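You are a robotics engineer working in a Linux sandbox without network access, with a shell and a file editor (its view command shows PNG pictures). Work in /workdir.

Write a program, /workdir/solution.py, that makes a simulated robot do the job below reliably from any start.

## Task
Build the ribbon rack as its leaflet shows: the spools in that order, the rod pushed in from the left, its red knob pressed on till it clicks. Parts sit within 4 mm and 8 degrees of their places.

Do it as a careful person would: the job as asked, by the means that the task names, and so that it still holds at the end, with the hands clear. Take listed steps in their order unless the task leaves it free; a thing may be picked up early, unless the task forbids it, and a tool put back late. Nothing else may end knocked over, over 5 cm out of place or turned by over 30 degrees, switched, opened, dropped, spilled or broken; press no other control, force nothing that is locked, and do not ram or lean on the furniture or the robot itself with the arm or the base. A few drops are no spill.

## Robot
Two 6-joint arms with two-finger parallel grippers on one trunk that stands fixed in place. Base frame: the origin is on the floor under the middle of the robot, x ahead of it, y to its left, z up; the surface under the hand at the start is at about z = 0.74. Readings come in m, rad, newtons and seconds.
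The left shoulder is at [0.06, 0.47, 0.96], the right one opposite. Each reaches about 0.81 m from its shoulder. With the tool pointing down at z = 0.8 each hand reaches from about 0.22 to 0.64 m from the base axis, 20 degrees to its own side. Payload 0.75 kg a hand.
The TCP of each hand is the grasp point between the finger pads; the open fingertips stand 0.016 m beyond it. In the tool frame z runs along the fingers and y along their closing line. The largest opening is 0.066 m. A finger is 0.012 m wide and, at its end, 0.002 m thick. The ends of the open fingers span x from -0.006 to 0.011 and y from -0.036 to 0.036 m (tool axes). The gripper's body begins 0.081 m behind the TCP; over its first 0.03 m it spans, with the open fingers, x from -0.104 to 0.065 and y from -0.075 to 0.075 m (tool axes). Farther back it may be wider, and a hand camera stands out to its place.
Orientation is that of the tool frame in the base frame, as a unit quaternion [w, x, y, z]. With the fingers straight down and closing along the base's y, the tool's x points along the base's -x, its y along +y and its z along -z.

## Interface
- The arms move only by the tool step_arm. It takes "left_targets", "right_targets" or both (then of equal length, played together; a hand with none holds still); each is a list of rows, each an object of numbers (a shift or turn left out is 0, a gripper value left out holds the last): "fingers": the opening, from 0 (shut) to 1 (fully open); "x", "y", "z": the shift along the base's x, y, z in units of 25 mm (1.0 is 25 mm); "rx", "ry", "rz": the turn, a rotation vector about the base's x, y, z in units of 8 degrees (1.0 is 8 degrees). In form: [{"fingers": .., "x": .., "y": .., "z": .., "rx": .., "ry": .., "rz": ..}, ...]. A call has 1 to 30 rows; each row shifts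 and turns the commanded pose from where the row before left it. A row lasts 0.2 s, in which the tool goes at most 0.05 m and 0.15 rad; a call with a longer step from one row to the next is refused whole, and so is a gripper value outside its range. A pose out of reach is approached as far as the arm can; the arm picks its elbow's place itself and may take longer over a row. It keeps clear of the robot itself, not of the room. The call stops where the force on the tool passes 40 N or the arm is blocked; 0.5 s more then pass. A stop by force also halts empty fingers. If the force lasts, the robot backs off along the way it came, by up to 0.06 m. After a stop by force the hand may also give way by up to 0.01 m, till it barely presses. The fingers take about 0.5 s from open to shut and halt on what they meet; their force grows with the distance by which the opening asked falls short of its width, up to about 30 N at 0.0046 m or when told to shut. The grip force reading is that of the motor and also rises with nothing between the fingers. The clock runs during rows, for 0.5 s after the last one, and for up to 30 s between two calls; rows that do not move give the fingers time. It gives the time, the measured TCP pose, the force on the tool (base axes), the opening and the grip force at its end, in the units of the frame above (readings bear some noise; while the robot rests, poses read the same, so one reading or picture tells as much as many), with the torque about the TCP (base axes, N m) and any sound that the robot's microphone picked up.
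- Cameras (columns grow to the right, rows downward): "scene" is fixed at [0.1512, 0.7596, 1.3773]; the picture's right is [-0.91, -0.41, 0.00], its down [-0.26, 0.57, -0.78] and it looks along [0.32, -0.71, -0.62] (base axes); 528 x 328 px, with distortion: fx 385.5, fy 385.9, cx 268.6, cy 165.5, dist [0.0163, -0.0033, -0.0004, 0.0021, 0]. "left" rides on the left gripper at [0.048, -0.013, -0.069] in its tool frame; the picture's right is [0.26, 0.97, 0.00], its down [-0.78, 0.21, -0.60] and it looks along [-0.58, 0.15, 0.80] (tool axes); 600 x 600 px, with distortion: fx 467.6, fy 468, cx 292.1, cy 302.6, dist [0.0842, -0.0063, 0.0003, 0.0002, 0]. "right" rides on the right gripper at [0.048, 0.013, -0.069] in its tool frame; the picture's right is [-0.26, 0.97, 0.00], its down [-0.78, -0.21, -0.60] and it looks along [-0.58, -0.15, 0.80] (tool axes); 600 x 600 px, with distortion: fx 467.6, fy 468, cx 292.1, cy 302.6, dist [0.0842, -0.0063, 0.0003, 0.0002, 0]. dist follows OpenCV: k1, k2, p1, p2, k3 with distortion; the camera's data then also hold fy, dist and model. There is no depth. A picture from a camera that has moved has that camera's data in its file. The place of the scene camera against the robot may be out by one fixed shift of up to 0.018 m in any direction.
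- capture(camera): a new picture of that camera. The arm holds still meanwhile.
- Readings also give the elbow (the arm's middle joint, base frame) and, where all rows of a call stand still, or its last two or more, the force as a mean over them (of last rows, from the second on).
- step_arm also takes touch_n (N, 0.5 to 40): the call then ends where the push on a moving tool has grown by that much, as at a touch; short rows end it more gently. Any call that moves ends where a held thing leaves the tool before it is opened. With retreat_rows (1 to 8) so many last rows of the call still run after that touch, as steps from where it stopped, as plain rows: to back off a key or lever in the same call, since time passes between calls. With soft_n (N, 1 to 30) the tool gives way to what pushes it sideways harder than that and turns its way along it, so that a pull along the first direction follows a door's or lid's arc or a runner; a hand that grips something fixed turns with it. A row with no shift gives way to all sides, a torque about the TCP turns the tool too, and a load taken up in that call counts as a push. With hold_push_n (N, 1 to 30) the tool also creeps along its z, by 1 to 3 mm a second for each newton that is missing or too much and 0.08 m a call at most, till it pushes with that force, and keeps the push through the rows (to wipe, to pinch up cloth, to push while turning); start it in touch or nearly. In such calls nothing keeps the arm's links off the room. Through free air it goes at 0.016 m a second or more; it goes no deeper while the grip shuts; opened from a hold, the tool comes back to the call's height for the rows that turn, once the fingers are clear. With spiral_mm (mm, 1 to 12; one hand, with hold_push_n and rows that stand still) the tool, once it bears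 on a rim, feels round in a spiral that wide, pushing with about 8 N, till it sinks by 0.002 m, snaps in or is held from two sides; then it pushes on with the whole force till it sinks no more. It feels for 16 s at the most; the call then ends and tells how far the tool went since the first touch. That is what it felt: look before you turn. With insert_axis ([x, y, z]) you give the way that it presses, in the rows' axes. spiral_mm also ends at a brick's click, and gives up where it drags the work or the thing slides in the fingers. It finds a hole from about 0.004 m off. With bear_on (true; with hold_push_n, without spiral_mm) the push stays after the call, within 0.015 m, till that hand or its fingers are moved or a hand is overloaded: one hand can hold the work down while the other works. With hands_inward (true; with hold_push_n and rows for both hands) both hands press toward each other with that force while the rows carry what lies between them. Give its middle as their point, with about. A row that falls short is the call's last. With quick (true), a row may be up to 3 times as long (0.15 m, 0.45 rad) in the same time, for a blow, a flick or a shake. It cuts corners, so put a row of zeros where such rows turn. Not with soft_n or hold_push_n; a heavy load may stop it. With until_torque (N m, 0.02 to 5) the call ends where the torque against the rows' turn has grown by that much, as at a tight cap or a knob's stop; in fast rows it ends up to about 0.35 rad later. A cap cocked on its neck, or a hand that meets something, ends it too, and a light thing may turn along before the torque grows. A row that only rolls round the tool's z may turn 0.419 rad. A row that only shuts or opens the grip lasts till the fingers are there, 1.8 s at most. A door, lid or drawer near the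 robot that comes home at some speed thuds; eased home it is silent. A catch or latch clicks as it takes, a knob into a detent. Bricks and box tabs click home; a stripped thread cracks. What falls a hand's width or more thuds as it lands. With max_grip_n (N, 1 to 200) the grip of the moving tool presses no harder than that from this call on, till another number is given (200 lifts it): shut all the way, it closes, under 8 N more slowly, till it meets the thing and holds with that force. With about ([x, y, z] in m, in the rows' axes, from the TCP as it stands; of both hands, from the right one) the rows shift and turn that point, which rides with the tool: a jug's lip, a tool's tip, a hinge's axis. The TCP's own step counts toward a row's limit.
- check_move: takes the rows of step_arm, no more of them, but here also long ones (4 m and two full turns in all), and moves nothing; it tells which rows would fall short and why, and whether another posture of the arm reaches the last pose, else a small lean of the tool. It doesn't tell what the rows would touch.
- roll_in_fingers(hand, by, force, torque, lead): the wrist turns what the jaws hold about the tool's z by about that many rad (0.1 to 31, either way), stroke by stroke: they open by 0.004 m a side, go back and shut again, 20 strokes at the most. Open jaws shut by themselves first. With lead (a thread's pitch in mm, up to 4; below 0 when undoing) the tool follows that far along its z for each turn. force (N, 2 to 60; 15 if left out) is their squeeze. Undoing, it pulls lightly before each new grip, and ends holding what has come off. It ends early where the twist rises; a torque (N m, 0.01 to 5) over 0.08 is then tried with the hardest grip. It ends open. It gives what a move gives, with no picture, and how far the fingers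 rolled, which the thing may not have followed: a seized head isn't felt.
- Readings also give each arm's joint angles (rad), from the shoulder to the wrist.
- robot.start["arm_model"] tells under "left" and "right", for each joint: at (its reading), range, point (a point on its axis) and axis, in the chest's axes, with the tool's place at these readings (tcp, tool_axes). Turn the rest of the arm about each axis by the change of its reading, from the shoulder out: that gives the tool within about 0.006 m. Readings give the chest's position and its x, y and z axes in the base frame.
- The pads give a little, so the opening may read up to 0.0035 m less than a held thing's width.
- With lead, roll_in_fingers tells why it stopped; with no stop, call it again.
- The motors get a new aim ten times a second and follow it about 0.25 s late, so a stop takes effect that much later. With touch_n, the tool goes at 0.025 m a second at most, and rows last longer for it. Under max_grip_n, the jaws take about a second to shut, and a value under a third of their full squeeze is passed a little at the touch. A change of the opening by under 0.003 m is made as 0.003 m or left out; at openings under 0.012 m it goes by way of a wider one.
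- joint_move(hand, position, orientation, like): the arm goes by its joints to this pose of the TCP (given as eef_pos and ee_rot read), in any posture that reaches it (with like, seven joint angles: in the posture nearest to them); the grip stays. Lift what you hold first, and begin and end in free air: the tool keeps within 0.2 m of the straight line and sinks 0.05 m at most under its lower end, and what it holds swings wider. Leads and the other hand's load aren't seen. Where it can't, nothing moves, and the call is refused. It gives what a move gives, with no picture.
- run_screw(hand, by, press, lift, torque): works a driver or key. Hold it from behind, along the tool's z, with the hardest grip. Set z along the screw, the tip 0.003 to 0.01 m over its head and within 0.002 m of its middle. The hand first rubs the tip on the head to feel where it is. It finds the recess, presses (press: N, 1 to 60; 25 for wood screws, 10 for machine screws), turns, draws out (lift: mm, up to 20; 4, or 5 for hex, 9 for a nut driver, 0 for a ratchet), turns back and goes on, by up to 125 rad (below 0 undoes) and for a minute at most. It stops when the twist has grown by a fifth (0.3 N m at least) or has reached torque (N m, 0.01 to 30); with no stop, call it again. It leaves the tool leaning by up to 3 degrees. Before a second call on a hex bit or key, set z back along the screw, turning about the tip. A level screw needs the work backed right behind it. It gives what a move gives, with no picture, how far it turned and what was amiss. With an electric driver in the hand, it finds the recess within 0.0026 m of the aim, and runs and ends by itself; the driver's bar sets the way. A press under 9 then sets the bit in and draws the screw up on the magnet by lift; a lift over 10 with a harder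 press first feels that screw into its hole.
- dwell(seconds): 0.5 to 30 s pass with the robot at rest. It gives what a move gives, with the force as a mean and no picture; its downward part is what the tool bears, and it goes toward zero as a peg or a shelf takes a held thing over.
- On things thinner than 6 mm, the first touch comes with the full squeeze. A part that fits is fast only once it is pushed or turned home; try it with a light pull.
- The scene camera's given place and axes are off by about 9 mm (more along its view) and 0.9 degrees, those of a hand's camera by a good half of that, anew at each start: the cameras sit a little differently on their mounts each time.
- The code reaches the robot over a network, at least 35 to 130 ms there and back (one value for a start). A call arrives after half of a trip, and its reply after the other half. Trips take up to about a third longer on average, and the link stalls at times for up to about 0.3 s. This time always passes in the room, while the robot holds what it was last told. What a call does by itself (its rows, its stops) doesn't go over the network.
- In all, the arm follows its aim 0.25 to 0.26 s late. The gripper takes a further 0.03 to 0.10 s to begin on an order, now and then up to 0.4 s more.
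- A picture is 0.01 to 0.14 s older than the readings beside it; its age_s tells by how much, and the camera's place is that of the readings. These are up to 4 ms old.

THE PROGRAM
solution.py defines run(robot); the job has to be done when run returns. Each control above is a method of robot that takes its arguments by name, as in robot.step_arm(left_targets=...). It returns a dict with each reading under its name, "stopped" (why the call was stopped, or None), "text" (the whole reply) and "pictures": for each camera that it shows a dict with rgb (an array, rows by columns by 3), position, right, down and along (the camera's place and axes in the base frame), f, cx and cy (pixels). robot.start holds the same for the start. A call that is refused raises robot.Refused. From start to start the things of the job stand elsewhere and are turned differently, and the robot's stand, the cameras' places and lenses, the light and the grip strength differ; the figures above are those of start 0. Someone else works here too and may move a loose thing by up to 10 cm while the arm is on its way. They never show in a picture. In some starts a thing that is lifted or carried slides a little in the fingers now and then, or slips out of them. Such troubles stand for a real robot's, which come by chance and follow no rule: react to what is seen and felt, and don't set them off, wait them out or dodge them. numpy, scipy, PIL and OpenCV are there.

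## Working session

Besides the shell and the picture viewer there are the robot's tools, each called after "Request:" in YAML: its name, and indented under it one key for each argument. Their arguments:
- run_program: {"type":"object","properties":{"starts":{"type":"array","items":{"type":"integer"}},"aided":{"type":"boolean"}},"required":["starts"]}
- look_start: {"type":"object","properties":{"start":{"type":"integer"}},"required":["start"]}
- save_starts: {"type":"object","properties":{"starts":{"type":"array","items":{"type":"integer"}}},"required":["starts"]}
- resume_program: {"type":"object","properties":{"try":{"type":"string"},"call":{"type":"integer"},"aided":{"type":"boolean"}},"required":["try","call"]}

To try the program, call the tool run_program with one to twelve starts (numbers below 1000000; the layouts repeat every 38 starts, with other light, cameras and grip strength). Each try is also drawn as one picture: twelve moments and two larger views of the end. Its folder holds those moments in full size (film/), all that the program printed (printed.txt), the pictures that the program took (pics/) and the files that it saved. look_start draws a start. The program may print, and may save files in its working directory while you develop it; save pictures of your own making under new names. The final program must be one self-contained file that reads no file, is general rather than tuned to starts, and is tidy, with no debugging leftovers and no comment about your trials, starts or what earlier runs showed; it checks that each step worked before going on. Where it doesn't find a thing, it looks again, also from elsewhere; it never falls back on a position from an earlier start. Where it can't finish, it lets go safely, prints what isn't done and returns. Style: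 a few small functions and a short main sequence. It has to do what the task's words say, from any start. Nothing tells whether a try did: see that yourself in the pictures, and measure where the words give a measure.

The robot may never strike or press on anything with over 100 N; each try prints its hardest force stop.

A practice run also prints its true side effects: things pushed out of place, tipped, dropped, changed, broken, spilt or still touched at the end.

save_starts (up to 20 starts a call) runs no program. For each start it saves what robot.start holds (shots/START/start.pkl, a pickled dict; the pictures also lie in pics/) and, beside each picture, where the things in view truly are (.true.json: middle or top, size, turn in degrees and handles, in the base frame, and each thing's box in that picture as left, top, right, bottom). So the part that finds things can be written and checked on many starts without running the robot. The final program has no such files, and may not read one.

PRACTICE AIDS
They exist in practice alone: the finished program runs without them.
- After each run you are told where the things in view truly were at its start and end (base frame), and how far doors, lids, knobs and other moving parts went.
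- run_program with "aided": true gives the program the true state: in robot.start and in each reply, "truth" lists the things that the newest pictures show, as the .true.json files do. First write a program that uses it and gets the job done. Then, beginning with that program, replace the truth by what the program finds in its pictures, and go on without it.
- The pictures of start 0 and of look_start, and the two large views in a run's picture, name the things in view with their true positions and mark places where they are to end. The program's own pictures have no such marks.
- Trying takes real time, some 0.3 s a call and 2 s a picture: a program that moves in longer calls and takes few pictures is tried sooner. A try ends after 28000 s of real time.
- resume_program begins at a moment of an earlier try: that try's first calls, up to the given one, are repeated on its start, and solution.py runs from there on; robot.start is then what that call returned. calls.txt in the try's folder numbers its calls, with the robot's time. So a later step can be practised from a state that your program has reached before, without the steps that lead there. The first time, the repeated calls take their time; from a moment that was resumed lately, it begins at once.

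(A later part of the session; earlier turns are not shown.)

```bash
cd /workdir; ls; wc -l src/*.py; cat mk.sh; cat src/a_geometry.py src/b_kinds.py
```

```text
__pycache__
mk.sh
pics
runs
shots
solution.py
src
start0
tmp
  207 src/a_geometry.py
   93 src/b_kinds.py
  201 src/c_vision.py
   67 src/d_belief.py
  230 src/e_arm.py
  273 src/f_bench.py
  121 src/g_plan.py
  252 src/h_act.py
   86 src/i_main.py
 1530 total
#!/bin/bash
# usage: mk.sh [extra main]  -> dev build
cd /workdir; cat src/*.py $1 tmp/dev.py > solution.py; python3 -m py_compile solution.py && wc -l solution.py
"""Builds the ribbon rack: end plates, measuring bar, spools, rod and knob.

The hand cameras find each part by its colour and outline. One Kalman filter holds the parts' poses
together with the errors of the arms' joints and camera mounts, so every picture also calibrates the
arm that took it. A part that no single hand can both fetch and fit is set down between the arms and
taken again. Lengths are in metres, but shapes and shifts are written in millimetres.
"""
from contextlib import suppress

import cv2
import numpy as np
from numpy.linalg import inv, norm
from scipy.linalg import block_diag
from scipy.spatial import ConvexHull
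from scipy.spatial.transform import Rotation

MM = 0.001
DEG = np.pi / 180
TABLE = 0.74
SIDES = ('left', 'right')


class Trouble(Exception):
    """A step did not work out."""


# ---------------------------------------------------------------- poses

def pose(position, rotation=np.eye(3)):
    T = np.zeros(np.broadcast_shapes(np.shape(position)[:-1], np.shape(rotation)[:-2]) + (4, 4))
    T[..., :3, :3], T[..., :3, 3], T[..., 3, 3] = rotation, position, 1
    return T


def shift(x=0, y=0, z=0):
    return pose(np.array([x, y, z]) * MM)


def spin(axis, angle):
    i = 'xyz'.index(axis)
    j, k = (i + 1) % 3, (i + 2) % 3
    R = np.zeros(np.shape(angle) + (3, 3))
    R[..., i, i] = 1
    R[..., j, j] = R[..., k, k] = np.cos(angle)
    R[..., k, j], R[..., j, k] = np.sin(angle), -np.sin(angle)
    return R


def turn(axis, degrees):
    return pose(np.zeros(3), spin(axis, np.asarray(degrees) * DEG))


def twist(step):
    return pose(step[..., :3], Rotation.from_rotvec(step[..., 3:]).as_matrix())


def between(A, B):
    """The shift and rotation vector that lead from A to B, in A's axes."""
    T = inv(A) @ B
    return np.r_[T[:3, 3], Rotation.from_matrix(T[:3, :3]).as_rotvec()]


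def adjoint(T):
    R = T[:3, :3]
    return np.block([[R, np.cross(T[:3, 3], R.T).T], [np.zeros((3, 3)), R]])


def carry(T, points):
    return points @ np.swapaxes(T[..., :3, :3], -1, -2) + T[..., None, :3, 3]


def unit(v):
    return v / (norm(v, axis=-1, keepdims=True) + 1e-12)


def dot(a, b):
    return np.sum(a * b, -1)


def doubt(T, frame, mm, degrees):
    """Covariance of pose T, from standard deviations along and about the axes of a frame."""
    A = adjoint(inv(T) @ frame) * np.r_[np.multiply(mm, [MM] * 3), np.multiply(degrees, [DEG] * 3)]
    return A @ A.T


# ---------------------------------------------------------------- shapes

class Shape:
    """Convex solids and printed loops, with sample points along all their edges."""

    def __init__(self, solids, loops=(), gap=2.0):
        self.solids = [np.array(corners, float) * MM for corners in solids]
        self.corners = np.concatenate(self.solids)
        self.planes, edges = [], []
        for corners in self.solids:
            hull = ConvexHull(corners)
            normals = hull.equations[:, :3]
            self.planes.append(np.unique(hull.equations.round(6), axis=0))
            edges += [(*corners[np.delete(hull.simplices[face], k)], normals[face], normals[other])
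                      for (face, k), other in np.ndenumerate(hull.neighbors)
                      if other > face and normals[face] @ normals[other] < 0.9999]
        for loop, normal in loops:
            loop = np.array(loop, float) * MM
            edges += [(a, b, normal, normal) for a, b in zip(loop, np.roll(loop, 1, 0))]
        samples = []
        for a, b, one, two in edges:
            count = max(1, round(norm(b - a) / (gap * MM)))
            samples += [(a + (b - a) * (i + 0.5) / count, unit(b - a), one, two) for i in range(count)]
        points, along, one, two = np.swapaxes(samples, 0, 1)
        bend = dot(one, two)[:, None]
        printed = bend[:, 0] > 0.99999
        seam = (self.holds(points + 2e-4 * (one - unit(two - bend * one)))
                | self.holds(points + 2e-4 * (two - unit(one - bend * two))))
        self.points, self.along, self.one, self.two, self.sharp = (
            x[printed | ~seam] for x in (points, along, one, two, printed | (bend[:, 0] < 0.8)))

    def holds(self, points, grow=0):
        return np.any([(points @ p[:, :3].T + p[:, 3]).max(1) < grow for p in self.planes], 0)

    def hides(self, eye, points, grow=-1e-4):
        hidden = np.zeros(len(points), bool)
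        for planes in self.planes:
            a, b = (x @ planes[:, :3].T + planes[:, 3] - grow for x in (eye, points))
            cut = a / np.where(a == b, 1e-12, a - b)
            hidden |= np.where(b < a, cut, 0).max(1, initial=0) < np.where(b >= a, cut, 1).min(1, initial=1)
        return hidden

    def seen_from(self, eye):
        """Indices of the samples on visible edges, and which of them lie on an outline."""
        ray = unit(eye - self.points)
        a, b = dot(ray, self.one), dot(ray, self.two)
        index = np.flatnonzero((a * b < 0) | (self.sharp & (a > 0.05) & (b > 0.05)))
        index = index[~self.hides(eye, self.points[index])]
        return index, (a * b < 0)[index]


def prism(profile, axis, low, high):
    return [np.insert(np.array(p, float), 'xyz'.index(axis), h) for h in (low, high) for p in profile]


def box(xs, ys, zs):
    return [(x, y, z) for x in xs for y in ys for z in zs]


def arc(centre, radius, first, last, count):
    angles = np.linspace(first, last, count) * DEG
    return list(np.c_[np.cos(angles), np.sin(angles)] * radius + centre)


def lathe(profile, sides, centre=(0, 0)):
    """A solid about the y axis, from (y, radius) pairs; it has a flat at the bottom."""
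    half = 180 / sides
    return [(x, y, z) for y, radius in profile
            for x, z in arc(centre, radius / np.cos(half * DEG), half - 90, 270 - half, sides)]


def circle(y, radius):
    return lathe([(y, radius)], 20), (0, np.sign(y), 0)


def base_shape():
    rim = [p for k, corner in enumerate([(50, 100), (-50, 100), (-50, -100), (50, -100)])
           for p in arc(corner, 8, 90 * k, 90 * k + 90, 5)]
    solids = [prism(rim, 'z', 2, 20)] + [lathe([(-72, 4), (72, 4)], 16, (x, 25)) for x in (-4, 28)]
    for y in range(-72, 73, 36):
        a, b = max(y - 7.4, -77), min(y + 7.4, 77)
        solids.append(box((-11, 35), (a, b), (20, 39)) + box((-9, 33), (a + 3, b - 3), [44]))
    slots = [([(x, side * y, 20) for x, y in [(-10.6, 78.5), (33.4, 78.5), (33.4, 91.2), (-10.6, 91.2)]], (0, 0, 1))
             for side in (-1, 1)]
    return Shape(solids, slots, gap=3)


def plate_shape():
    body = [(28, -31), (-28, -31)] + arc((16.5, 11.4), 11.5, 0, 90, 6) + arc((-16.5, 11.4), 11.5, 90, 180, 6)
    tab = [(-21, -31), (21, -31), (21, -45), (19, -47), (-19, -47), (-21, -45)]
    arm = [box((a, b), (-5, 5), (-31, top)) for a, b, top in [(-46.7, -28, -9.5), (-58.3, -46.7, -19.3),
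                                                              (-65, -58.3, -9.5)]]
    return Shape([prism(p, 'y', -5, 5) for p in (body, tab)] + arm, [circle(y, 6.5) for y in (-5, 5)])


def bar_shape():
    feet = [box((-5, 5), ys, (-9, -5)) for ys in [(-100, -91), (-79, 79), (91, 100)]]
    return Shape([box((-5, 5), (-100, 100), (-5, 9))] + feet)


def spool_shape():
    flanges = [lathe([(s * 10, 26.5), (s * 9, 26.5)], 48) for s in (-1, 1)]
    return Shape(flanges + [lathe([(-9, 25.5), (9, 25.5)], 48)], [circle(y, 13) for y in (-10, 10)], gap=3)


def octagon(half):
    return lathe([(-half, 9.6), (2 - half, 11), (half - 2, 11), (half, 9.6)], 8)


def finger_shape(opening, top=-70):
    """The two tapered fingers in the tool's frame, from their tips back to z = top."""
    k = (16 - top) / 50
    finger = np.array(box((-0.5, 9.8), (0, 1.3), [16])
                      + box((-0.5 - 17 * k, 9.8 + 10 * k), (4.7 * k, 1.3 + 21.9 * k), [top]))
    return Shape([(finger + (0, opening / MM / 2 + 0.1, 0)) * (1, side, 1) for side in (-1, 1)])


def hand_shape():
    """What stands behind the fingers: their rail, the two camera mounts and the wrist."""
    return Shape([box((-35, 35), (-75, 75), (-65, -111)), box((-104, 0), (-25, 25), (-85, -111)),
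                  box((0, 70), (-32, 32), (-55, -111)), box((-35, 35), (-35, 35), (-111, -230))], gap=20)


# ---------------------------------------------------------------- the kit

PAD = shift(4.6, 0, 12)    # where the fingers bear on a part, in the tool's frame


def grips(closing, width, centre=(0, 0, 0), back=0, angles=range(0, 360, 5), lean=0, sides=(0, 180), final=True):
    """Tool poses in a part's frame that close along one of its axes.

    Angle 0 comes from above. Only a final grip may be used to fit the part into the rack.
    """
    frame = shift(*centre) @ turn('y', lean) @ {'x': turn('z', -90), 'y': np.eye(4), 'z': turn('x', 90)}[closing]
    return [(frame @ turn('z', side) @ turn('y', 180 - angle) @ shift(z=-back) @ inv(PAD), width * MM, final)
            for side in sides for angle in angles]


def leaning_grips(width, centres):
    """For long parts that lie so near the robot that an upright hand would not fit."""
    return [grip for centre in centres for lean in (-24, -12, 0, 12, 24)
            for grip in grips('x', width, centre, angles=(0, 10), lean=lean, final=False)]


class Kind:
    """What is known of a sort of part. Its axes are those of the rack: x ahead, y left, z up.

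    rests: how it can lie on the table, the upright way first
    keeps: for each axis, whether it must point as in the rack (1), may be reversed (2) or is free (0)
    entry: how far it is from its place when it first meets the rack, in mm
    tilt: the tool's best tilt for it, in degrees
    nest: the holder in which it stands at first
    fitters: the hands that may fit it
    clarity: how well a picture must bear it out for it to count as found; more where other things have its colour
    """

    def __init__(self, shape, rests, keeps=(1, 1, 1), holds=(), entry=(0, 0, 0), tilt=0, nest=None, fitters=SIDES,
                 clarity=0.3):
        self.shape, self.rests, self.keeps, self.entry, self.clarity = shape, rests, keeps, np.array(entry), clarity
        self.tilt, self.nest, self.fitters, self.length = tilt, nest, fitters, np.ptp(shape.corners, axis=0).max()
        if holds:
            self.grips, self.widths, self.final = map(np.array, zip(*holds))
            change = self.grips[None] @ inv(self.grips)[:, None]
            alike = (self.misturn(change) < 0.01) & (norm(change[..., :3, 3], axis=-1) < 1e-4)
            self.unlike = np.where(alike, 0, np.inf)

    def misturn(self, T):
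        """How far T turns the part, leaving out what its symmetry allows."""
        cosines = [(1 + 0 * T[..., i, i], T[..., i, i], abs(T[..., i, i]))[keep] for i, keep in enumerate(self.keeps)]
        return np.arccos(np.clip(np.min(cosines, 0), -1, 1))


def lying(height, axis='x', degrees=0):
    return shift(z=TABLE / MM + height) @ turn(axis, degrees)


TILTS = range(-25, 51, 5)
BASE = Kind(base_shape(), [lying(0)], clarity=0.55)
PLATE = Kind(plate_shape(), [lying(47), lying(5, 'x', 90), lying(5, 'x', -90)],
             holds=grips('y', 10, (-14, 0, 2)) + grips('x', 56, (0, 0, 4), back=4, final=False),
             entry=(0, 0, 16), tilt=10, nest=Shape([box((-40, 40), (-23, 23), (-51, -31))]), clarity=0.7)
BAR = Kind(bar_shape(), [lying(9), lying(5, 'y', 90), lying(5, 'y', -90)], (0, 2, 1),
           grips('x', 10, (0, 0, -1), angles=TILTS) + leaning_grips(10, [(0, y, 3) for y in (-55, 0, 55)]),
           entry=(0, 0, 14.5), tilt=15)
SPOOL = Kind(spool_shape(), [lying(26.5), lying(10, 'x', 90)], (0, 2, 0),
             grips('y', 20, back=14) + grips('x', 51, final=False),
             entry=(0, 0, 19.5), tilt=10, nest=Shape([box((-25, 25), (-19, 19), (-31, -9))]))
ROD = Kind(Shape([octagon(9), lathe([(-9, 3.6), (-198.5, 3.6), (-201, 1.8)], 12)]), [lying(11, 'x', 2)], (0, 1, 0),
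           grips('x', 22, angles=range(15, 46, 5), sides=[0]) + leaning_grips(22, [(0, 0, 2)])
           + leaning_grips(7.2, [(0, y, 1.5) for y in (-60, -110)]),
           entry=(0, 192, 0), tilt=25, fitters=['left'])
KNOB = Kind(Shape([octagon(10)], gap=1), [lying(11), lying(10, 'x', 90), lying(10, 'x', -90)], (0, 1, 0),
            grips('x', 22, angles=range(15, 51, 5), sides=[180]) + leaning_grips(22, [(0, 0, 2)])
            + grips('x', 22, final=False),
            entry=(0, -10, 0), tilt=25, fitters=['right'])

# The leaflet's steps: name, kind, colour and place in the base's frame.
STEPS = [('left end plate', PLATE, 'white', shift(12, 85, 51)),
         ('right end plate', PLATE, 'white', shift(12, -85, 51)),
         ('measuring bar', BAR, 'brown', shift(-40, 0, 36.2)),
         ('pink spool', SPOOL, 'pink', shift(12, 54, 51)),
         ('yellow spool', SPOOL, 'yellow', shift(12, 18, 51)),
         ('teal spool', SPOOL, 'teal', shift(12, -18, 51)),
         ('purple spool', SPOOL, 'purple', shift(12, -54, 51)),
         ('rod', ROD, 'brown', shift(12, 99, 51)),
         ('knob', KNOB, 'red', shift(12, -102, 51))]

# Mean and spread of log(red / green), log(green / blue) and log brightness, relative to the table top.
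COLOURS = {'table': (0, 0, -0.1, 0.04, 0.05, 0.35), 'wood': (0.11, 0.11, -0.3, 0.04, 0.07, 0.3),
           'brown': (0.17, 0.02, -0.7, 0.07, 0.1, 0.25), 'white': (-0.09, -0.18, 0, 0.04, 0.06, 0.4),
           'black': (-0.08, -0.2, -1.1, 0.08, 0.08, 0.25), 'blue': (-0.28, -0.3, -0.15, 0.07, 0.07, 0.4),
           'teal': (-0.8, -0.23, -0.5, 0.2, 0.08, 0.4), 'purple': (0.2, -0.72, -0.5, 0.1, 0.16, 0.4),
           'pink': (0.34, -0.36, -0.15, 0.1, 0.09, 0.35), 'yellow': (0.07, 0.75, -0.3, 0.07, 0.25, 0.4),
           'red': (0.78, -0.17, -0.65, 0.18, 0.1, 0.35)}
```

```bash
cd /workdir; cat src/c_vision.py
```

```text
# ---------------------------------------------------------------- pictures

CELL = 0.0025
GRID = np.dstack(np.meshgrid(np.arange(0.15, 0.72, CELL), np.arange(-0.55, 0.65, CELL), indexing='ij'))


def sample(image, pixels):
    values = cv2.remap(np.float32(image), np.float32(pixels).reshape(len(pixels), -1, 2), None, cv2.INTER_LINEAR)
    return values.reshape(pixels.shape[:-1] + image.shape[2:])


def classify(rgb, log):
    """The index in COLOURS of each pixel; the table top serves as the reference for light and colour cast."""
    tint = np.dstack([log[..., 0] - log[..., 1], log[..., 1] - log[..., 2], log.mean(2)])
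    usual = np.array([0.16, 0.33, 5.0])
    table = (abs(tint - usual) < (0.09, 0.11, 0.6)).all(2) & (rgb[..., 0] < 250)
    tint -= np.median(np.r_[tint[table], [usual] * 1000], 0)
    clipped = (rgb > 250) & (True, True, False)
    costs = []
    for colour in np.float32(list(COLOURS.values())):
        off = (tint - colour[:3]) / colour[3:]
        off[clipped & (off < 0)] = 0
        costs.append(np.einsum('ijk,ijk->ij', off, off) + 2 * np.log(colour[3:].prod()))
    return np.argmin(costs, 0)


class View:
    """A hand camera's picture, undistorted and with its pixels sorted by colour."""

    def __init__(self, picture):
        self.focus = np.array([picture['f'], picture.get('fy', picture['f'])])
        self.centre = np.array([picture['cx'], picture['cy']])
        lens = np.r_[np.c_[np.diag(self.focus), self.centre], [(0, 0, 1)]], np.array(picture.get('dist', [0.0] * 5))
        self.rgb = cv2.undistort(picture['rgb'], *lens)
        filled = cv2.undistort(np.ones(self.rgb.shape[:2], np.float32), *lens)
        self.valid = cv2.erode(filled, np.ones((7, 7)), borderValue=0) > 0.99
        self.log = np.log(cv2.GaussianBlur(np.float32(self.rgb), (0, 0), 0.8) + 12)
        self.classes = classify(self.rgb, self.log)

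    def pixels(self, points):
        return points[..., :2] / np.maximum(points[..., 2:], 1e-3) * self.focus + self.centre

    def rays(self, pixels):
        return np.c_[(pixels - self.centre) / self.focus, np.ones(len(pixels))]

    def shows(self, colour):
        return self.valid & (self.classes == list(COLOURS).index(colour))

    def mask(self, colour):
        """1 where the colour shows, -1 where another does, 0 on fingers, in deep shade, on gloss and outside."""
        unclear = ~self.valid | self.shows('black') | self.shows('white') & (colour == 'brown')
        return np.float32(np.where(self.shows(colour), 1, unclear - 1.0))

    def from_above(self, image, camera, z):
        """An image of this view, laid on the GRID at height z."""
        return sample(image, self.pixels(carry(inv(camera), np.insert(GRID, 2, z, 2))))

    def table_top(self, camera):
        """The cells of the GRID that lie within the table's edges, as far as this view shows them."""
        bare = cv2.erode(self.from_above(self.shows('table'), camera, TABLE), np.ones((5, 5))) > 0.5
        return paint(np.zeros(bare.shape), [np.argwhere(bare)[:, ::-1]]) > 0 if bare.any() else bare


def paint(image, outlines, value=1):
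    for points in outlines:
        cv2.fillConvexPoly(image, cv2.convexHull(np.int32(np.clip(points, -9000, 9000) * 16)), value, shift=4)
    return image


class Edges:
    """The visible edge samples of a shape whose pose in the camera's frame is T."""

    def __init__(self, view, shape, T, screens):
        eye = inv(T)[:3, 3]
        index, outline = shape.seen_from(eye)
        points = carry(T, shape.points[index])
        keep = (points[:, 2] > 0.02) & (sample(view.valid, view.pixels(points)) > 0.99)
        for screen, S in screens:
            keep[keep] = ~screen.hides(inv(S)[:3, 3], carry(inv(S), points[keep]), grow=1.2 * MM)
        self.view, self.share, self.count = view, keep.mean(), keep.sum()
        index, points, self.outline = index[keep], points[keep], outline[keep]
        self.pixels = view.pixels(points)
        self.along, outward = (view.pixels(points + 1e-4 * way[index] @ T[:3, :3].T) - self.pixels
                               for way in (shape.along, shape.one + shape.two))
        self.along = unit(self.along)
        self.across = self.along[:, ::-1] * (1, -1)
        self.across[dot(self.across, outward) < 0] *= -1
        self.rim = self.outline & ~shape.hides(eye, carry(inv(T), view.rays(self.pixels + 3 * self.across)))
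        self.zoom = np.maximum(1, 0.14 / points[:, 2])
        scaled = self.across * view.focus / points[:, 2:]
        pull = np.c_[scaled, -dot(scaled, points[:, :2]) / points[:, 2]] @ T[:3, :3]
        self.slopes = np.c_[pull, np.cross(shape.points[index], pull), self.outline]

    def profile(self, image, steps, aside=0):
        return sample(image, (self.pixels + aside * self.along)[:, None] + steps[..., None] * self.across[:, None])

    def by_colour(self, mask, reach):
        """Offsets in pixels to the nearest border of the mask, and their weights."""
        steps = np.linspace(-3, 3, 49)
        width = min(6, max(2, round(40 / reach)))
        sums = np.pad(self.profile(mask, steps * reach), [(0, 0), (width + 1, width)], 'edge').cumsum(1) / width
        inside = sums[:, width:-width - 1] - sums[:, :-2 * width - 1]
        outside = sums[:, 2 * width + 1:] - sums[:, width + 1:-width]
        border = np.minimum(inside, -outside)
        best = ((border + 0.3 * (inside - outside)) * np.exp(-steps ** 2 / 8)).argmax(1)
        return steps[best] * reach, np.clip(border[np.arange(self.count), best] * 1.5 - 0.2, 0, 1) * self.rim

    def by_contrast(self, reach):
        """Offsets in pixels to the nearest clear step in brightness or hue, and their weights."""
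        grid = np.linspace(-3, 3, 25)
        steps = grid * reach * self.zoom[:, None]
        step = sum(side * self.profile(self.view.log, steps + side, aside)
                   for side in (-1, 1) for aside in (-1.5, 0, 1.5)) / 3
        strength = np.sqrt(dot(step, step) + 24 * step.var(-1))
        before, here, after = strength[:, :-2], strength[:, 1:-1], strength[:, 2:]
        peaks = (here > before) & (here >= after)
        best = (peaks * np.minimum(here, 0.6 * here ** 0.5) * np.exp(-grid[1:-1] ** 2 / 4.5)).argmax(1)
        before, here, after, peak, offset = (x[np.arange(self.count), best]
                                             for x in (before, here, after, peaks, steps[:, 1:]))
        offset += np.clip((after - before) / np.maximum(2 * here - before - after, 1e-6), -1, 1) * reach * self.zoom / 8
        return offset, np.clip((here - 0.06) / 0.2, 0, 1) * peak


class Fit:
    """A shape's pose in a view, refined from a guess with a given covariance.

    outline tells how much of the visible outline the picture bears out in the right colour, detail how much of
    all visible edges, apart how much of the outline stands against another colour, and share how much of the
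    shape is in view. match sums it up; gloss at a grazing angle hides the colour, but not the edges.
    """

    def __init__(self, view, shape, colour, guess, spread, screens=()):
        self.pose = guess
        self.match = self.outline = self.detail = self.apart = self.share = self.surprise = 0
        mask, prior = view.mask(colour), inv(block_diag(spread, 0.6 ** 2))
        start = None
        for reach in (30, 30, 22, 15, 15, 10, 7, 5, 3, 2, 1.5, 1, 1):
            if start is not None and reach > start:
                continue
            edges = Edges(view, shape, self.pose, screens)
            if edges.rim.sum() < 12:
                return
            if start is None:
                start = max(3, 2 * np.sqrt(dot(edges.slopes[:, :6] @ spread, edges.slopes[:, :6]).mean()))
                if reach > start:
                    continue
            offsets, weights = edges.by_colour(mask, reach) if reach > 3 else edges.by_contrast(reach)
            scale = reach * (1 if reach > 3 else edges.zoom)
            gone, step = np.r_[between(guess, self.pose), 0], np.zeros(7)
            for slack in (1.5, 0.6, 0.6, 0.6):
                weight = weights / (1 + ((offsets - edges.slopes @ step) / (slack * scale)) ** 2) / (2 * scale) ** 2
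                covariance = inv(edges.slopes.T * weight @ edges.slopes + prior)
                step = covariance @ (edges.slopes.T * weight @ offsets - prior @ gone)
            self.pose = self.pose @ twist(step[:6])
        on_edge = (abs(offsets - edges.slopes @ step) < 1.3 * scale) & (weights > 0.1)
        inside = edges.profile(mask, np.array([-4.0, -3.0])).max(1)[edges.rim]
        self.outline = (on_edge[edges.rim] & (inside >= 0)).mean() * min(1, 3 * (inside > 0).mean())
        self.detail, self.share = on_edge.mean(), edges.share
        area = mask[paint(np.zeros_like(mask), [view.pixels(carry(self.pose, solid)) for solid in shape.solids]) > 0]
        self.match = max(self.outline, (self.detail - 0.2) * ((area > 0).sum() > (area < 0).sum() / 3))
        self.apart = (edges.profile(mask, np.array([4.0]))[edges.rim] <= 0).mean()
        self.spread = covariance[:6, :6]

    def merit(self):
        return (self.match + self.detail) / 2 - self.surprise / 100


def candidates(view, camera, part, riders, rest):
    """Poses on the table at which a part and those that ride on it fill a patch of their colours, the best first."""
    kind, eye, level = part.kind, camera[:3, 3], rest[2, 3]
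    solids = kind.shape.solids + [carry(rider.local, solid) for rider in riders for solid in rider.kind.shape.solids]
    half, tile = int(1.2 * norm(kind.shape.corners, axis=1).max() / CELL) + 12, 40
    above = view.from_above(np.max([view.mask(one.colour) for one in [part] + riders], 0), camera, level)
    around = 36 + int(np.ptp(kind.shape.corners, axis=0)[:2].min() / CELL)
    on_table = cv2.blur(view.from_above(view.shows('table'), camera, level), (around, around)) > 0.1
    on_table &= view.table_top(camera) & (GRID[..., 0] < 0.635)
    padded, found = np.pad(above, half), []
    for corner in np.mgrid[:above.shape[0]:tile, :above.shape[1]:tile].reshape(2, -1).T:
        cells = np.s_[corner[0]:corner[0] + tile, corner[1]:corner[1] + tile]
        if (on_table[cells] & (above[cells] > 0)).sum() < 12:
            continue
        centre = GRID[0, 0] + (corner + tile / 2) * CELL
        for yaw in range(0, 360, 4 if half > 55 else 15):
            T = pose(np.r_[centre, 0]) @ turn('z', yaw) @ rest
            rays = [carry(T, solid) - eye for solid in solids]
            shadows = [((p * (level - eye[2]) / p[:, 2:] + eye)[:, :2] - centre)[:, ::-1] / CELL + half for p in rays]
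            inside = paint(np.zeros((2 * half + 1,) * 2, np.float32), shadows)
            ring = cv2.dilate(inside, np.ones((7, 7))) - inside
            patch = padded[corner[0]:, corner[1]:][:tile + 2 * half, :tile + 2 * half]
            scores = cv2.matchTemplate(patch, inside / inside.sum() - ring / max(1, ring.sum()), cv2.TM_CCORR)
            scores *= on_table[cells]
            T[:2, 3] = GRID[cells].reshape(-1, 2)[scores.argmax()]
            if scores.max() > 0.8:
                found.append((scores.max(), T))
    distinct = []
    for _, T in sorted(found, key=lambda item: -item[0]):
        if all(norm((T - other)[:3, 3]) > 0.03 or kind.misturn(inv(T) @ other) > 40 * DEG for other in distinct):
            distinct.append(T)
    return distinct[:8]
```

```bash
cd /workdir; cat src/d_belief.py src/e_arm.py
```

```text
# ---------------------------------------------------------------- what is believed

class Belief:
    """An error-state Kalman filter over frames, each with six unknowns."""

    def __init__(self, count):
        self.frames, self.spread = [], np.zeros((6 * count, 6 * count))

    def enrol(self, frame):
        self.frames.append(frame)
        return slice(6 * len(self.frames) - 6, 6 * len(self.frames))

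    def update(self, slopes, prior, step, posterior):
        """Takes in that a pose with these slopes and this prior was found a step away."""
        gain = self.spread @ slopes.T @ inv(prior)
        self.spread -= gain @ (prior - posterior) @ gain.T
        self.spread = (self.spread + self.spread.T) / 2
        for frame in self.frames:
            frame.correct(gain[frame.block] @ step)


class Frame:
    """An uncertain pose that rides on a parent frame, or lies in the room if it has none."""

    def __init__(self, belief, parent=None, local=None):
        self.belief, self.block, self.parent, self.local = belief, belief.enrol(self), parent, local

    def correct(self, step):
        if self.local is not None:
            self.local = self.local @ twist(step)

    @property
    def pose(self):
        return self.parent.pose @ self.local if self.parent else self.local

    def slopes(self):
        """How the pose changes, in its own axes, with the filter's unknowns."""
        own = np.eye(len(self.belief.spread))[self.block]
        return own + adjoint(inv(self.local)) @ self.parent.slopes() if self.parent else own

    def seen_by(self, other):
        if other is None:
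            return self.pose, self.slopes()
        T = inv(other.pose) @ self.pose
        return T, self.slopes() - adjoint(inv(T)) @ other.slopes()

    def loosen(self, spread):
        self.belief.spread[self.block, self.block] += spread

    def reset(self, parent, local, spread):
        self.parent, self.local = parent, local
        self.belief.spread[self.block] = self.belief.spread[:, self.block] = 0
        self.loosen(spread)

    def attach(self, parent):
        change = np.eye(len(self.belief.spread))
        self.local, change[self.block] = self.seen_by(parent)
        self.parent, self.belief.spread = parent, change @ self.belief.spread @ change.T

    def tie(self, other, T, spread):
        """Takes in that this frame lies at T in another one, to within a covariance."""
        now, slopes = self.seen_by(other)
        prior = slopes @ self.belief.spread @ slopes.T + 1e-12 * np.eye(6)
        gain = prior @ inv(prior + spread)
        self.belief.update(slopes, prior, gain @ between(now, T), prior - gain @ prior)


# ---------------------------------------------------------------- arms

UPPER_ARM, FOREARM, HAND, BEND = 0.3059, 0.3, 0.1997, 0.1958
SPAN = 0.595             # the farthest that the wrist is sent from the shoulder
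STIFFNESS = np.array([80, 200, 200, 55, 60, 15])    # of the joints, in N m / rad
WIDEST = 0.066
HAND_SHAPE = hand_shape()
CLEAR = TABLE + 0.105    # all things on the table are lower than this


def upright(x, y, z, yaw=0, tilt=0):
    """A tool pose with the fingers down; a tilt swings their tips away from the camera."""
    return pose(np.stack(np.broadcast_arrays(x, y, z), -1)) @ turn('z', yaw) @ turn('y', 180 - np.asarray(tilt))


def camera_pose(picture):
    axes = Rotation.from_matrix(np.c_[picture['right'], picture['down'], picture['along']])
    return pose(np.array(picture['position']), axes.as_matrix())


def eased(rows):
    """Shares of the way after each row, starting and ending gently."""
    count = int(np.ceil(rows + min(3, 3 * np.sqrt(rows))))
    middles = np.arange(max(1, count)) + 0.5
    speeds = np.minimum(1, np.minimum(middles, middles[::-1]) / 3)
    return np.cumsum(speeds) / speeds.sum()


class Arm(Frame):
    """The true pose of a hand. Its unknowns are the errors of the joint readings."""

    def __init__(self, robot, belief, side):
        super().__init__(belief)
        self.robot, self.side, self.sign = robot, side, 1 if side == 'left' else -1
        self.shoulder = np.array([0.06, 0.47 * self.sign, 0.96])
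        self.errors, self.sense = np.zeros(6), np.zeros(6)
        self.load, self.hold, self.parked, self.heard = None, None, False, ''
        self.angles = self.inverse(self.reading(robot.start))
        self.aim, self.opening = self.angles + self.lag(self.angles), robot.start[side + '_opening']
        self.mount = inv(self.forward(self.angles)[0]) @ camera_pose(robot.start['pictures'][side])
        self.camera = Frame(belief, self, self.mount)
        self.loosen(np.diag(np.array([1.5, 1.5, 1.5, 3, 2.5, 2]) * DEG) ** 2)
        self.camera.loosen(doubt(self.mount, self.mount, 5, 0.5))

    def forward(self, angles):
        """The tool's pose at these joint angles, and its slopes in the tool's axes."""
        waist = spin('z', angles[0])
        forearm = waist @ spin('y', angles[1] + angles[2])
        rolled = forearm @ spin('z', angles[3])
        tool = rolled @ spin('y', angles[4]) @ spin('z', angles[5])
        elbow = self.shoulder + UPPER_ARM * (waist @ spin('y', angles[1] + BEND))[:, 2]
        wrist = elbow + FOREARM * forearm[:, 2]
        tip = wrist + HAND * tool[:, 2]
        axes = np.array([waist[:, 2], waist[:, 1], waist[:, 1], forearm[:, 2], rolled[:, 1], tool[:, 2]])
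        levers = tip - [self.shoulder, self.shoulder, elbow, wrist, wrist, wrist]
        return pose(tip, tool), np.c_[np.cross(axes, levers) @ tool, axes @ tool].T

    def wrist(self, T):
        return T[..., :3, 3] - HAND * T[..., :3, 2] - self.shoulder

    def inverse(self, T, span=UPPER_ARM + FOREARM):
        x, y, z = np.moveaxis(self.wrist(T), -1, 0)
        square = np.minimum(x * x + y * y + z * z, span ** 2)
        elbow = np.arccos(np.clip((square - UPPER_ARM ** 2 - FOREARM ** 2) / (2 * UPPER_ARM * FOREARM), -1, 1))
        waist = np.arctan2(y, x)
        upper = np.arctan2(np.hypot(x, y), z) - np.arctan2(FOREARM * np.sin(elbow), UPPER_ARM + FOREARM * np.cos(elbow))
        R = spin('y', -upper - elbow) @ spin('z', -waist) @ T[..., :3, :3]
        return np.stack([waist, upper - BEND, elbow + BEND, np.arctan2(R[..., 1, 2], R[..., 0, 2]),
                         np.arccos(np.clip(R[..., 2, 2], -1, 1)), np.arctan2(R[..., 2, 1], -R[..., 2, 0])], -1)

    def joints(self, T):
        """The joints' readings at which the tool truly is at T."""
        return self.inverse(T, SPAN) - self.errors

    def strain(self, T):
        """How awkward tool poses are for this arm; infinite where it cannot take them."""
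        angles, span = np.abs(self.inverse(T) - self.errors), norm(self.wrist(T), axis=-1)
        able = ((span < 0.59) & (span > 0.16) & (angles[..., 3] < 2) & (angles[..., 5] < 2.9)
                & (angles[..., 4] > 0.3) & (angles[..., 4] < 2.1))
        return np.where(able, (np.maximum(0, span - 0.56) / 0.025) ** 2 + (angles[..., 5] / 2.9) ** 6
                        + (np.maximum(0, 0.6 - angles[..., 4]) / 0.25) ** 2, np.inf)

    @property
    def pose(self):
        return self.forward(self.angles + self.errors)[0]

    def slopes(self):
        return self.forward(self.angles + self.errors)[1] @ super().slopes()

    def correct(self, step):
        self.errors += step

    def reading(self, reply):
        rotation = Rotation.from_quat(np.roll(reply[self.side + '_ee_rot'], -1)).as_matrix()
        return pose(np.array(reply[self.side + '_eef_pos']), rotation)

    def note(self, T):
        """Takes in a reading of the tool's pose. The joints' errors drift as the arm moves."""
        angles = self.inverse(T)
        self.loosen(np.eye(6) * 4e-6 * norm(angles - self.angles))
        self.angles = angles

    def look(self):
        picture = self.robot.capture(camera=self.side)['pictures'][self.side]
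        self.note(camera_pose(picture) @ inv(self.mount))
        return View(picture)

    def lag(self, angles):
        """How far the joints stay behind their aim, by sag and by friction against their last movement."""
        lever = norm(self.wrist(self.forward(angles)[0])[:2])
        return (np.array([0, -46 * lever, -7, 0, 0, 0]) + self.sense * (3.6, 22 * lever, 4, 2, 1.5, 4.7)) / 1000

    def rows(self, path):
        """The rows that lead the joints through a list of angles, allowing for their lag."""
        rows, turned = [], self.angles.copy()
        for angles in path:
            moves = abs(angles - turned) > 0.0015
            self.sense[moves], turned[moves] = np.sign(angles - turned)[moves], angles[moves]
            before, self.aim = self.forward(self.aim)[0], angles + self.lag(angles)
            after = self.forward(self.aim)[0]
            rotation = Rotation.from_matrix(after[:3, :3] @ before[:3, :3].T).as_rotvec()
            steps = np.r_[(after - before)[:3, 3] / 0.025, rotation / (8 * DEG)]
            count = int(max(norm(steps[:3]) / 1.9, norm(steps[3:]) / 1.03)) + 1
            rows += [dict(zip(('x', 'y', 'z', 'rx', 'ry', 'rz'), (steps / count).tolist())) for _ in range(count)]
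        return rows

    def take_in(self, reply, touching):
        """Notes where a move ended. In touch the joints trail their aim by more than the lag, so the aim is kept."""
        self.note(self.reading(reply))
        self.opening, self.heard = reply[self.side + '_opening'], self.heard + str(reply.get('heard') or '')
        if reply['stopped'] or not touching:
            self.aim = self.angles + self.lag(self.angles)

    def send(self, rows, touching=False, opening=None):
        if opening is not None:
            rows[0]['fingers'] = min(1.0, float(opening / WIDEST))
        for first in range(0, len(rows), 30):
            reply = self.robot.step_arm(**{self.side + '_targets': rows[first:first + 30]})
            self.take_in(reply, touching or first + 30 < len(rows))
            if reply['stopped']:
                raise Trouble(f'the {self.side} arm stopped: {reply["stopped"]}')

    def line(self, T, speed):
        """Joint angles along a straight way to T, at a speed in mm a row."""
        start, step = self.pose, between(self.pose, T)
        shares = eased(max(norm(step[:3]) / (speed * MM), norm(step[3:]) / 0.08))
        return self.joints(start @ twist(shares[:, None] * step))

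    def curve(self, start, T):
        """Joint angles along the joints' direct way from some angles to T."""
        change = self.joints(T) - start
        poses = [self.forward(start + share * change)[0] for share in np.linspace(0, 1, 11)]
        rows = 10 * max(max(norm(step[:3]) / 0.034, norm(step[3:]) / 0.115) for step in map(between, poses, poses[1:]))
        return start + eased(rows)[:, None] * change

    def glide(self, T, speed=15, touching=False, opening=None):
        self.send(self.rows(self.line(T, speed)), touching, opening)

    def feed(self, T, side, rim=0, tip=np.eye(4)):
        """Brings the tool to T from one side, in short steps that trim out what the joints' friction leaves over.

        A tip that rides on the tool is kept in line till it is past a rim, so many mm short of its goal; from
        there on the hole guides it. The feed ends early where the tool is held up.
        """
        trim, gaps, wanted = np.zeros(3), [], None
        while len(gaps) < 36:
            miss = ((self.pose - T) @ tip)[:3, 3] / MM
            gap = miss @ side
            gaps.append(gap)
            astray, guided, behind = miss - gap * side, gap < rim - 3, 0 if wanted is None else gap - wanted
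            stalled = len(gaps) > 4 and gaps[-4] - gap < 0.7
            if gap < 1 or stalled and (gap < 2.5 or trim @ side < -4.5):
                break
            trim = np.clip(trim - 0.5 * (behind * side + astray * (not guided)), -6, 6)
            in_line = norm(astray) < 0.8 + 0.03 * len(gaps)
            wanted = max(gap - (5 if guided else 3 if in_line else 2), rim if gap > rim - 1 and not in_line else 0)
            self.send(self.rows([self.joints(shift(*trim + wanted * side) @ T)]), touching=True)
            print('   feed', miss.round(1))

    def give(self, force):
        """How far the joints' aim must lie beyond them for the tool to press with a force."""
        T, slopes = self.forward(self.angles)
        return force @ T[:3, :3] @ slopes[:3] / STIFFNESS

    def raised(self, T):
        """T, lifted so that the hand and its load clear all things on the table, even if the load sags."""
        load = carry(self.load.local, self.load.kind.shape.corners) if self.load else np.zeros((0, 3))
        points = carry(T, np.r_[load, [(0, 0, 0.02)]])
        lowest = (points[:, 2] - 0.25 * norm(points[:, :2] - T[:2, 3], axis=1)).min()
        return shift(z=max(0, CLEAR - lowest) / MM) @ T

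    def travel(self, T):
        """Goes up, across and down to T; empty fingers open on the way."""
        path, above = list(self.line(self.raised(self.pose), 25)), self.raised(T)
        path += list(self.curve(path[-1], above))
        path += list(self.curve(path[-1], T))
        self.parked = False
        self.send(self.rows(path), opening=None if self.load else WIDEST)

    def vantage(self, point, distance, heading=0, tilt=-15, either_way=False, shun=None):
        """A pose from which the camera sees a point, as near to a given heading and tilt as the arm allows.

        It keeps its distance from a hand whose pose is given as shun.
        """
        yaws, tilts, farther = np.meshgrid(np.arange(-135, 136, 15), np.arange(-20, 31, 5), [1, 1.15, 1.3, 1.5])
        poses = upright(0, 0, 0, yaws, tilts)
        ray = distance * farther[..., None, None] * (0, -0.08, 1)
        poses[..., :3, 3] = point - carry(poses @ self.camera.local, ray)[..., 0, :]
        poses[..., 2, 3] = np.maximum(poses[..., 2, 3], CLEAR + 0.02)
        astray = (yaws - heading + 90) % 180 - 90 if either_way else yaws - heading
        cost = self.strain(poses) + (astray / 25) ** 2 + ((tilts - tilt) / 20) ** 2 + 20 * (farther - 1)
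        cost[poses[..., 0, 3] < 0.21] = np.inf
        if shun is not None:
            apart = norm(((poses - shun) @ shift(z=-95))[..., :3, 3], axis=-1)
            cost += (np.maximum(0, 0.235 - apart) / 0.012) ** 2
        if cost.min() == np.inf:
            raise Trouble(f'the {self.side} hand cannot look at {point.round(2)}')
        return self.raised(poses.reshape(-1, 4, 4)[cost.argmin()])

    def park(self, aside=0.46):
        self.travel(upright(0.31, aside * self.sign, 0.99))
        self.parked = True

    def fingers(self):
        return finger_shape(self.opening)

    def grip(self, opening):
        self.send([{}], True, opening)
```

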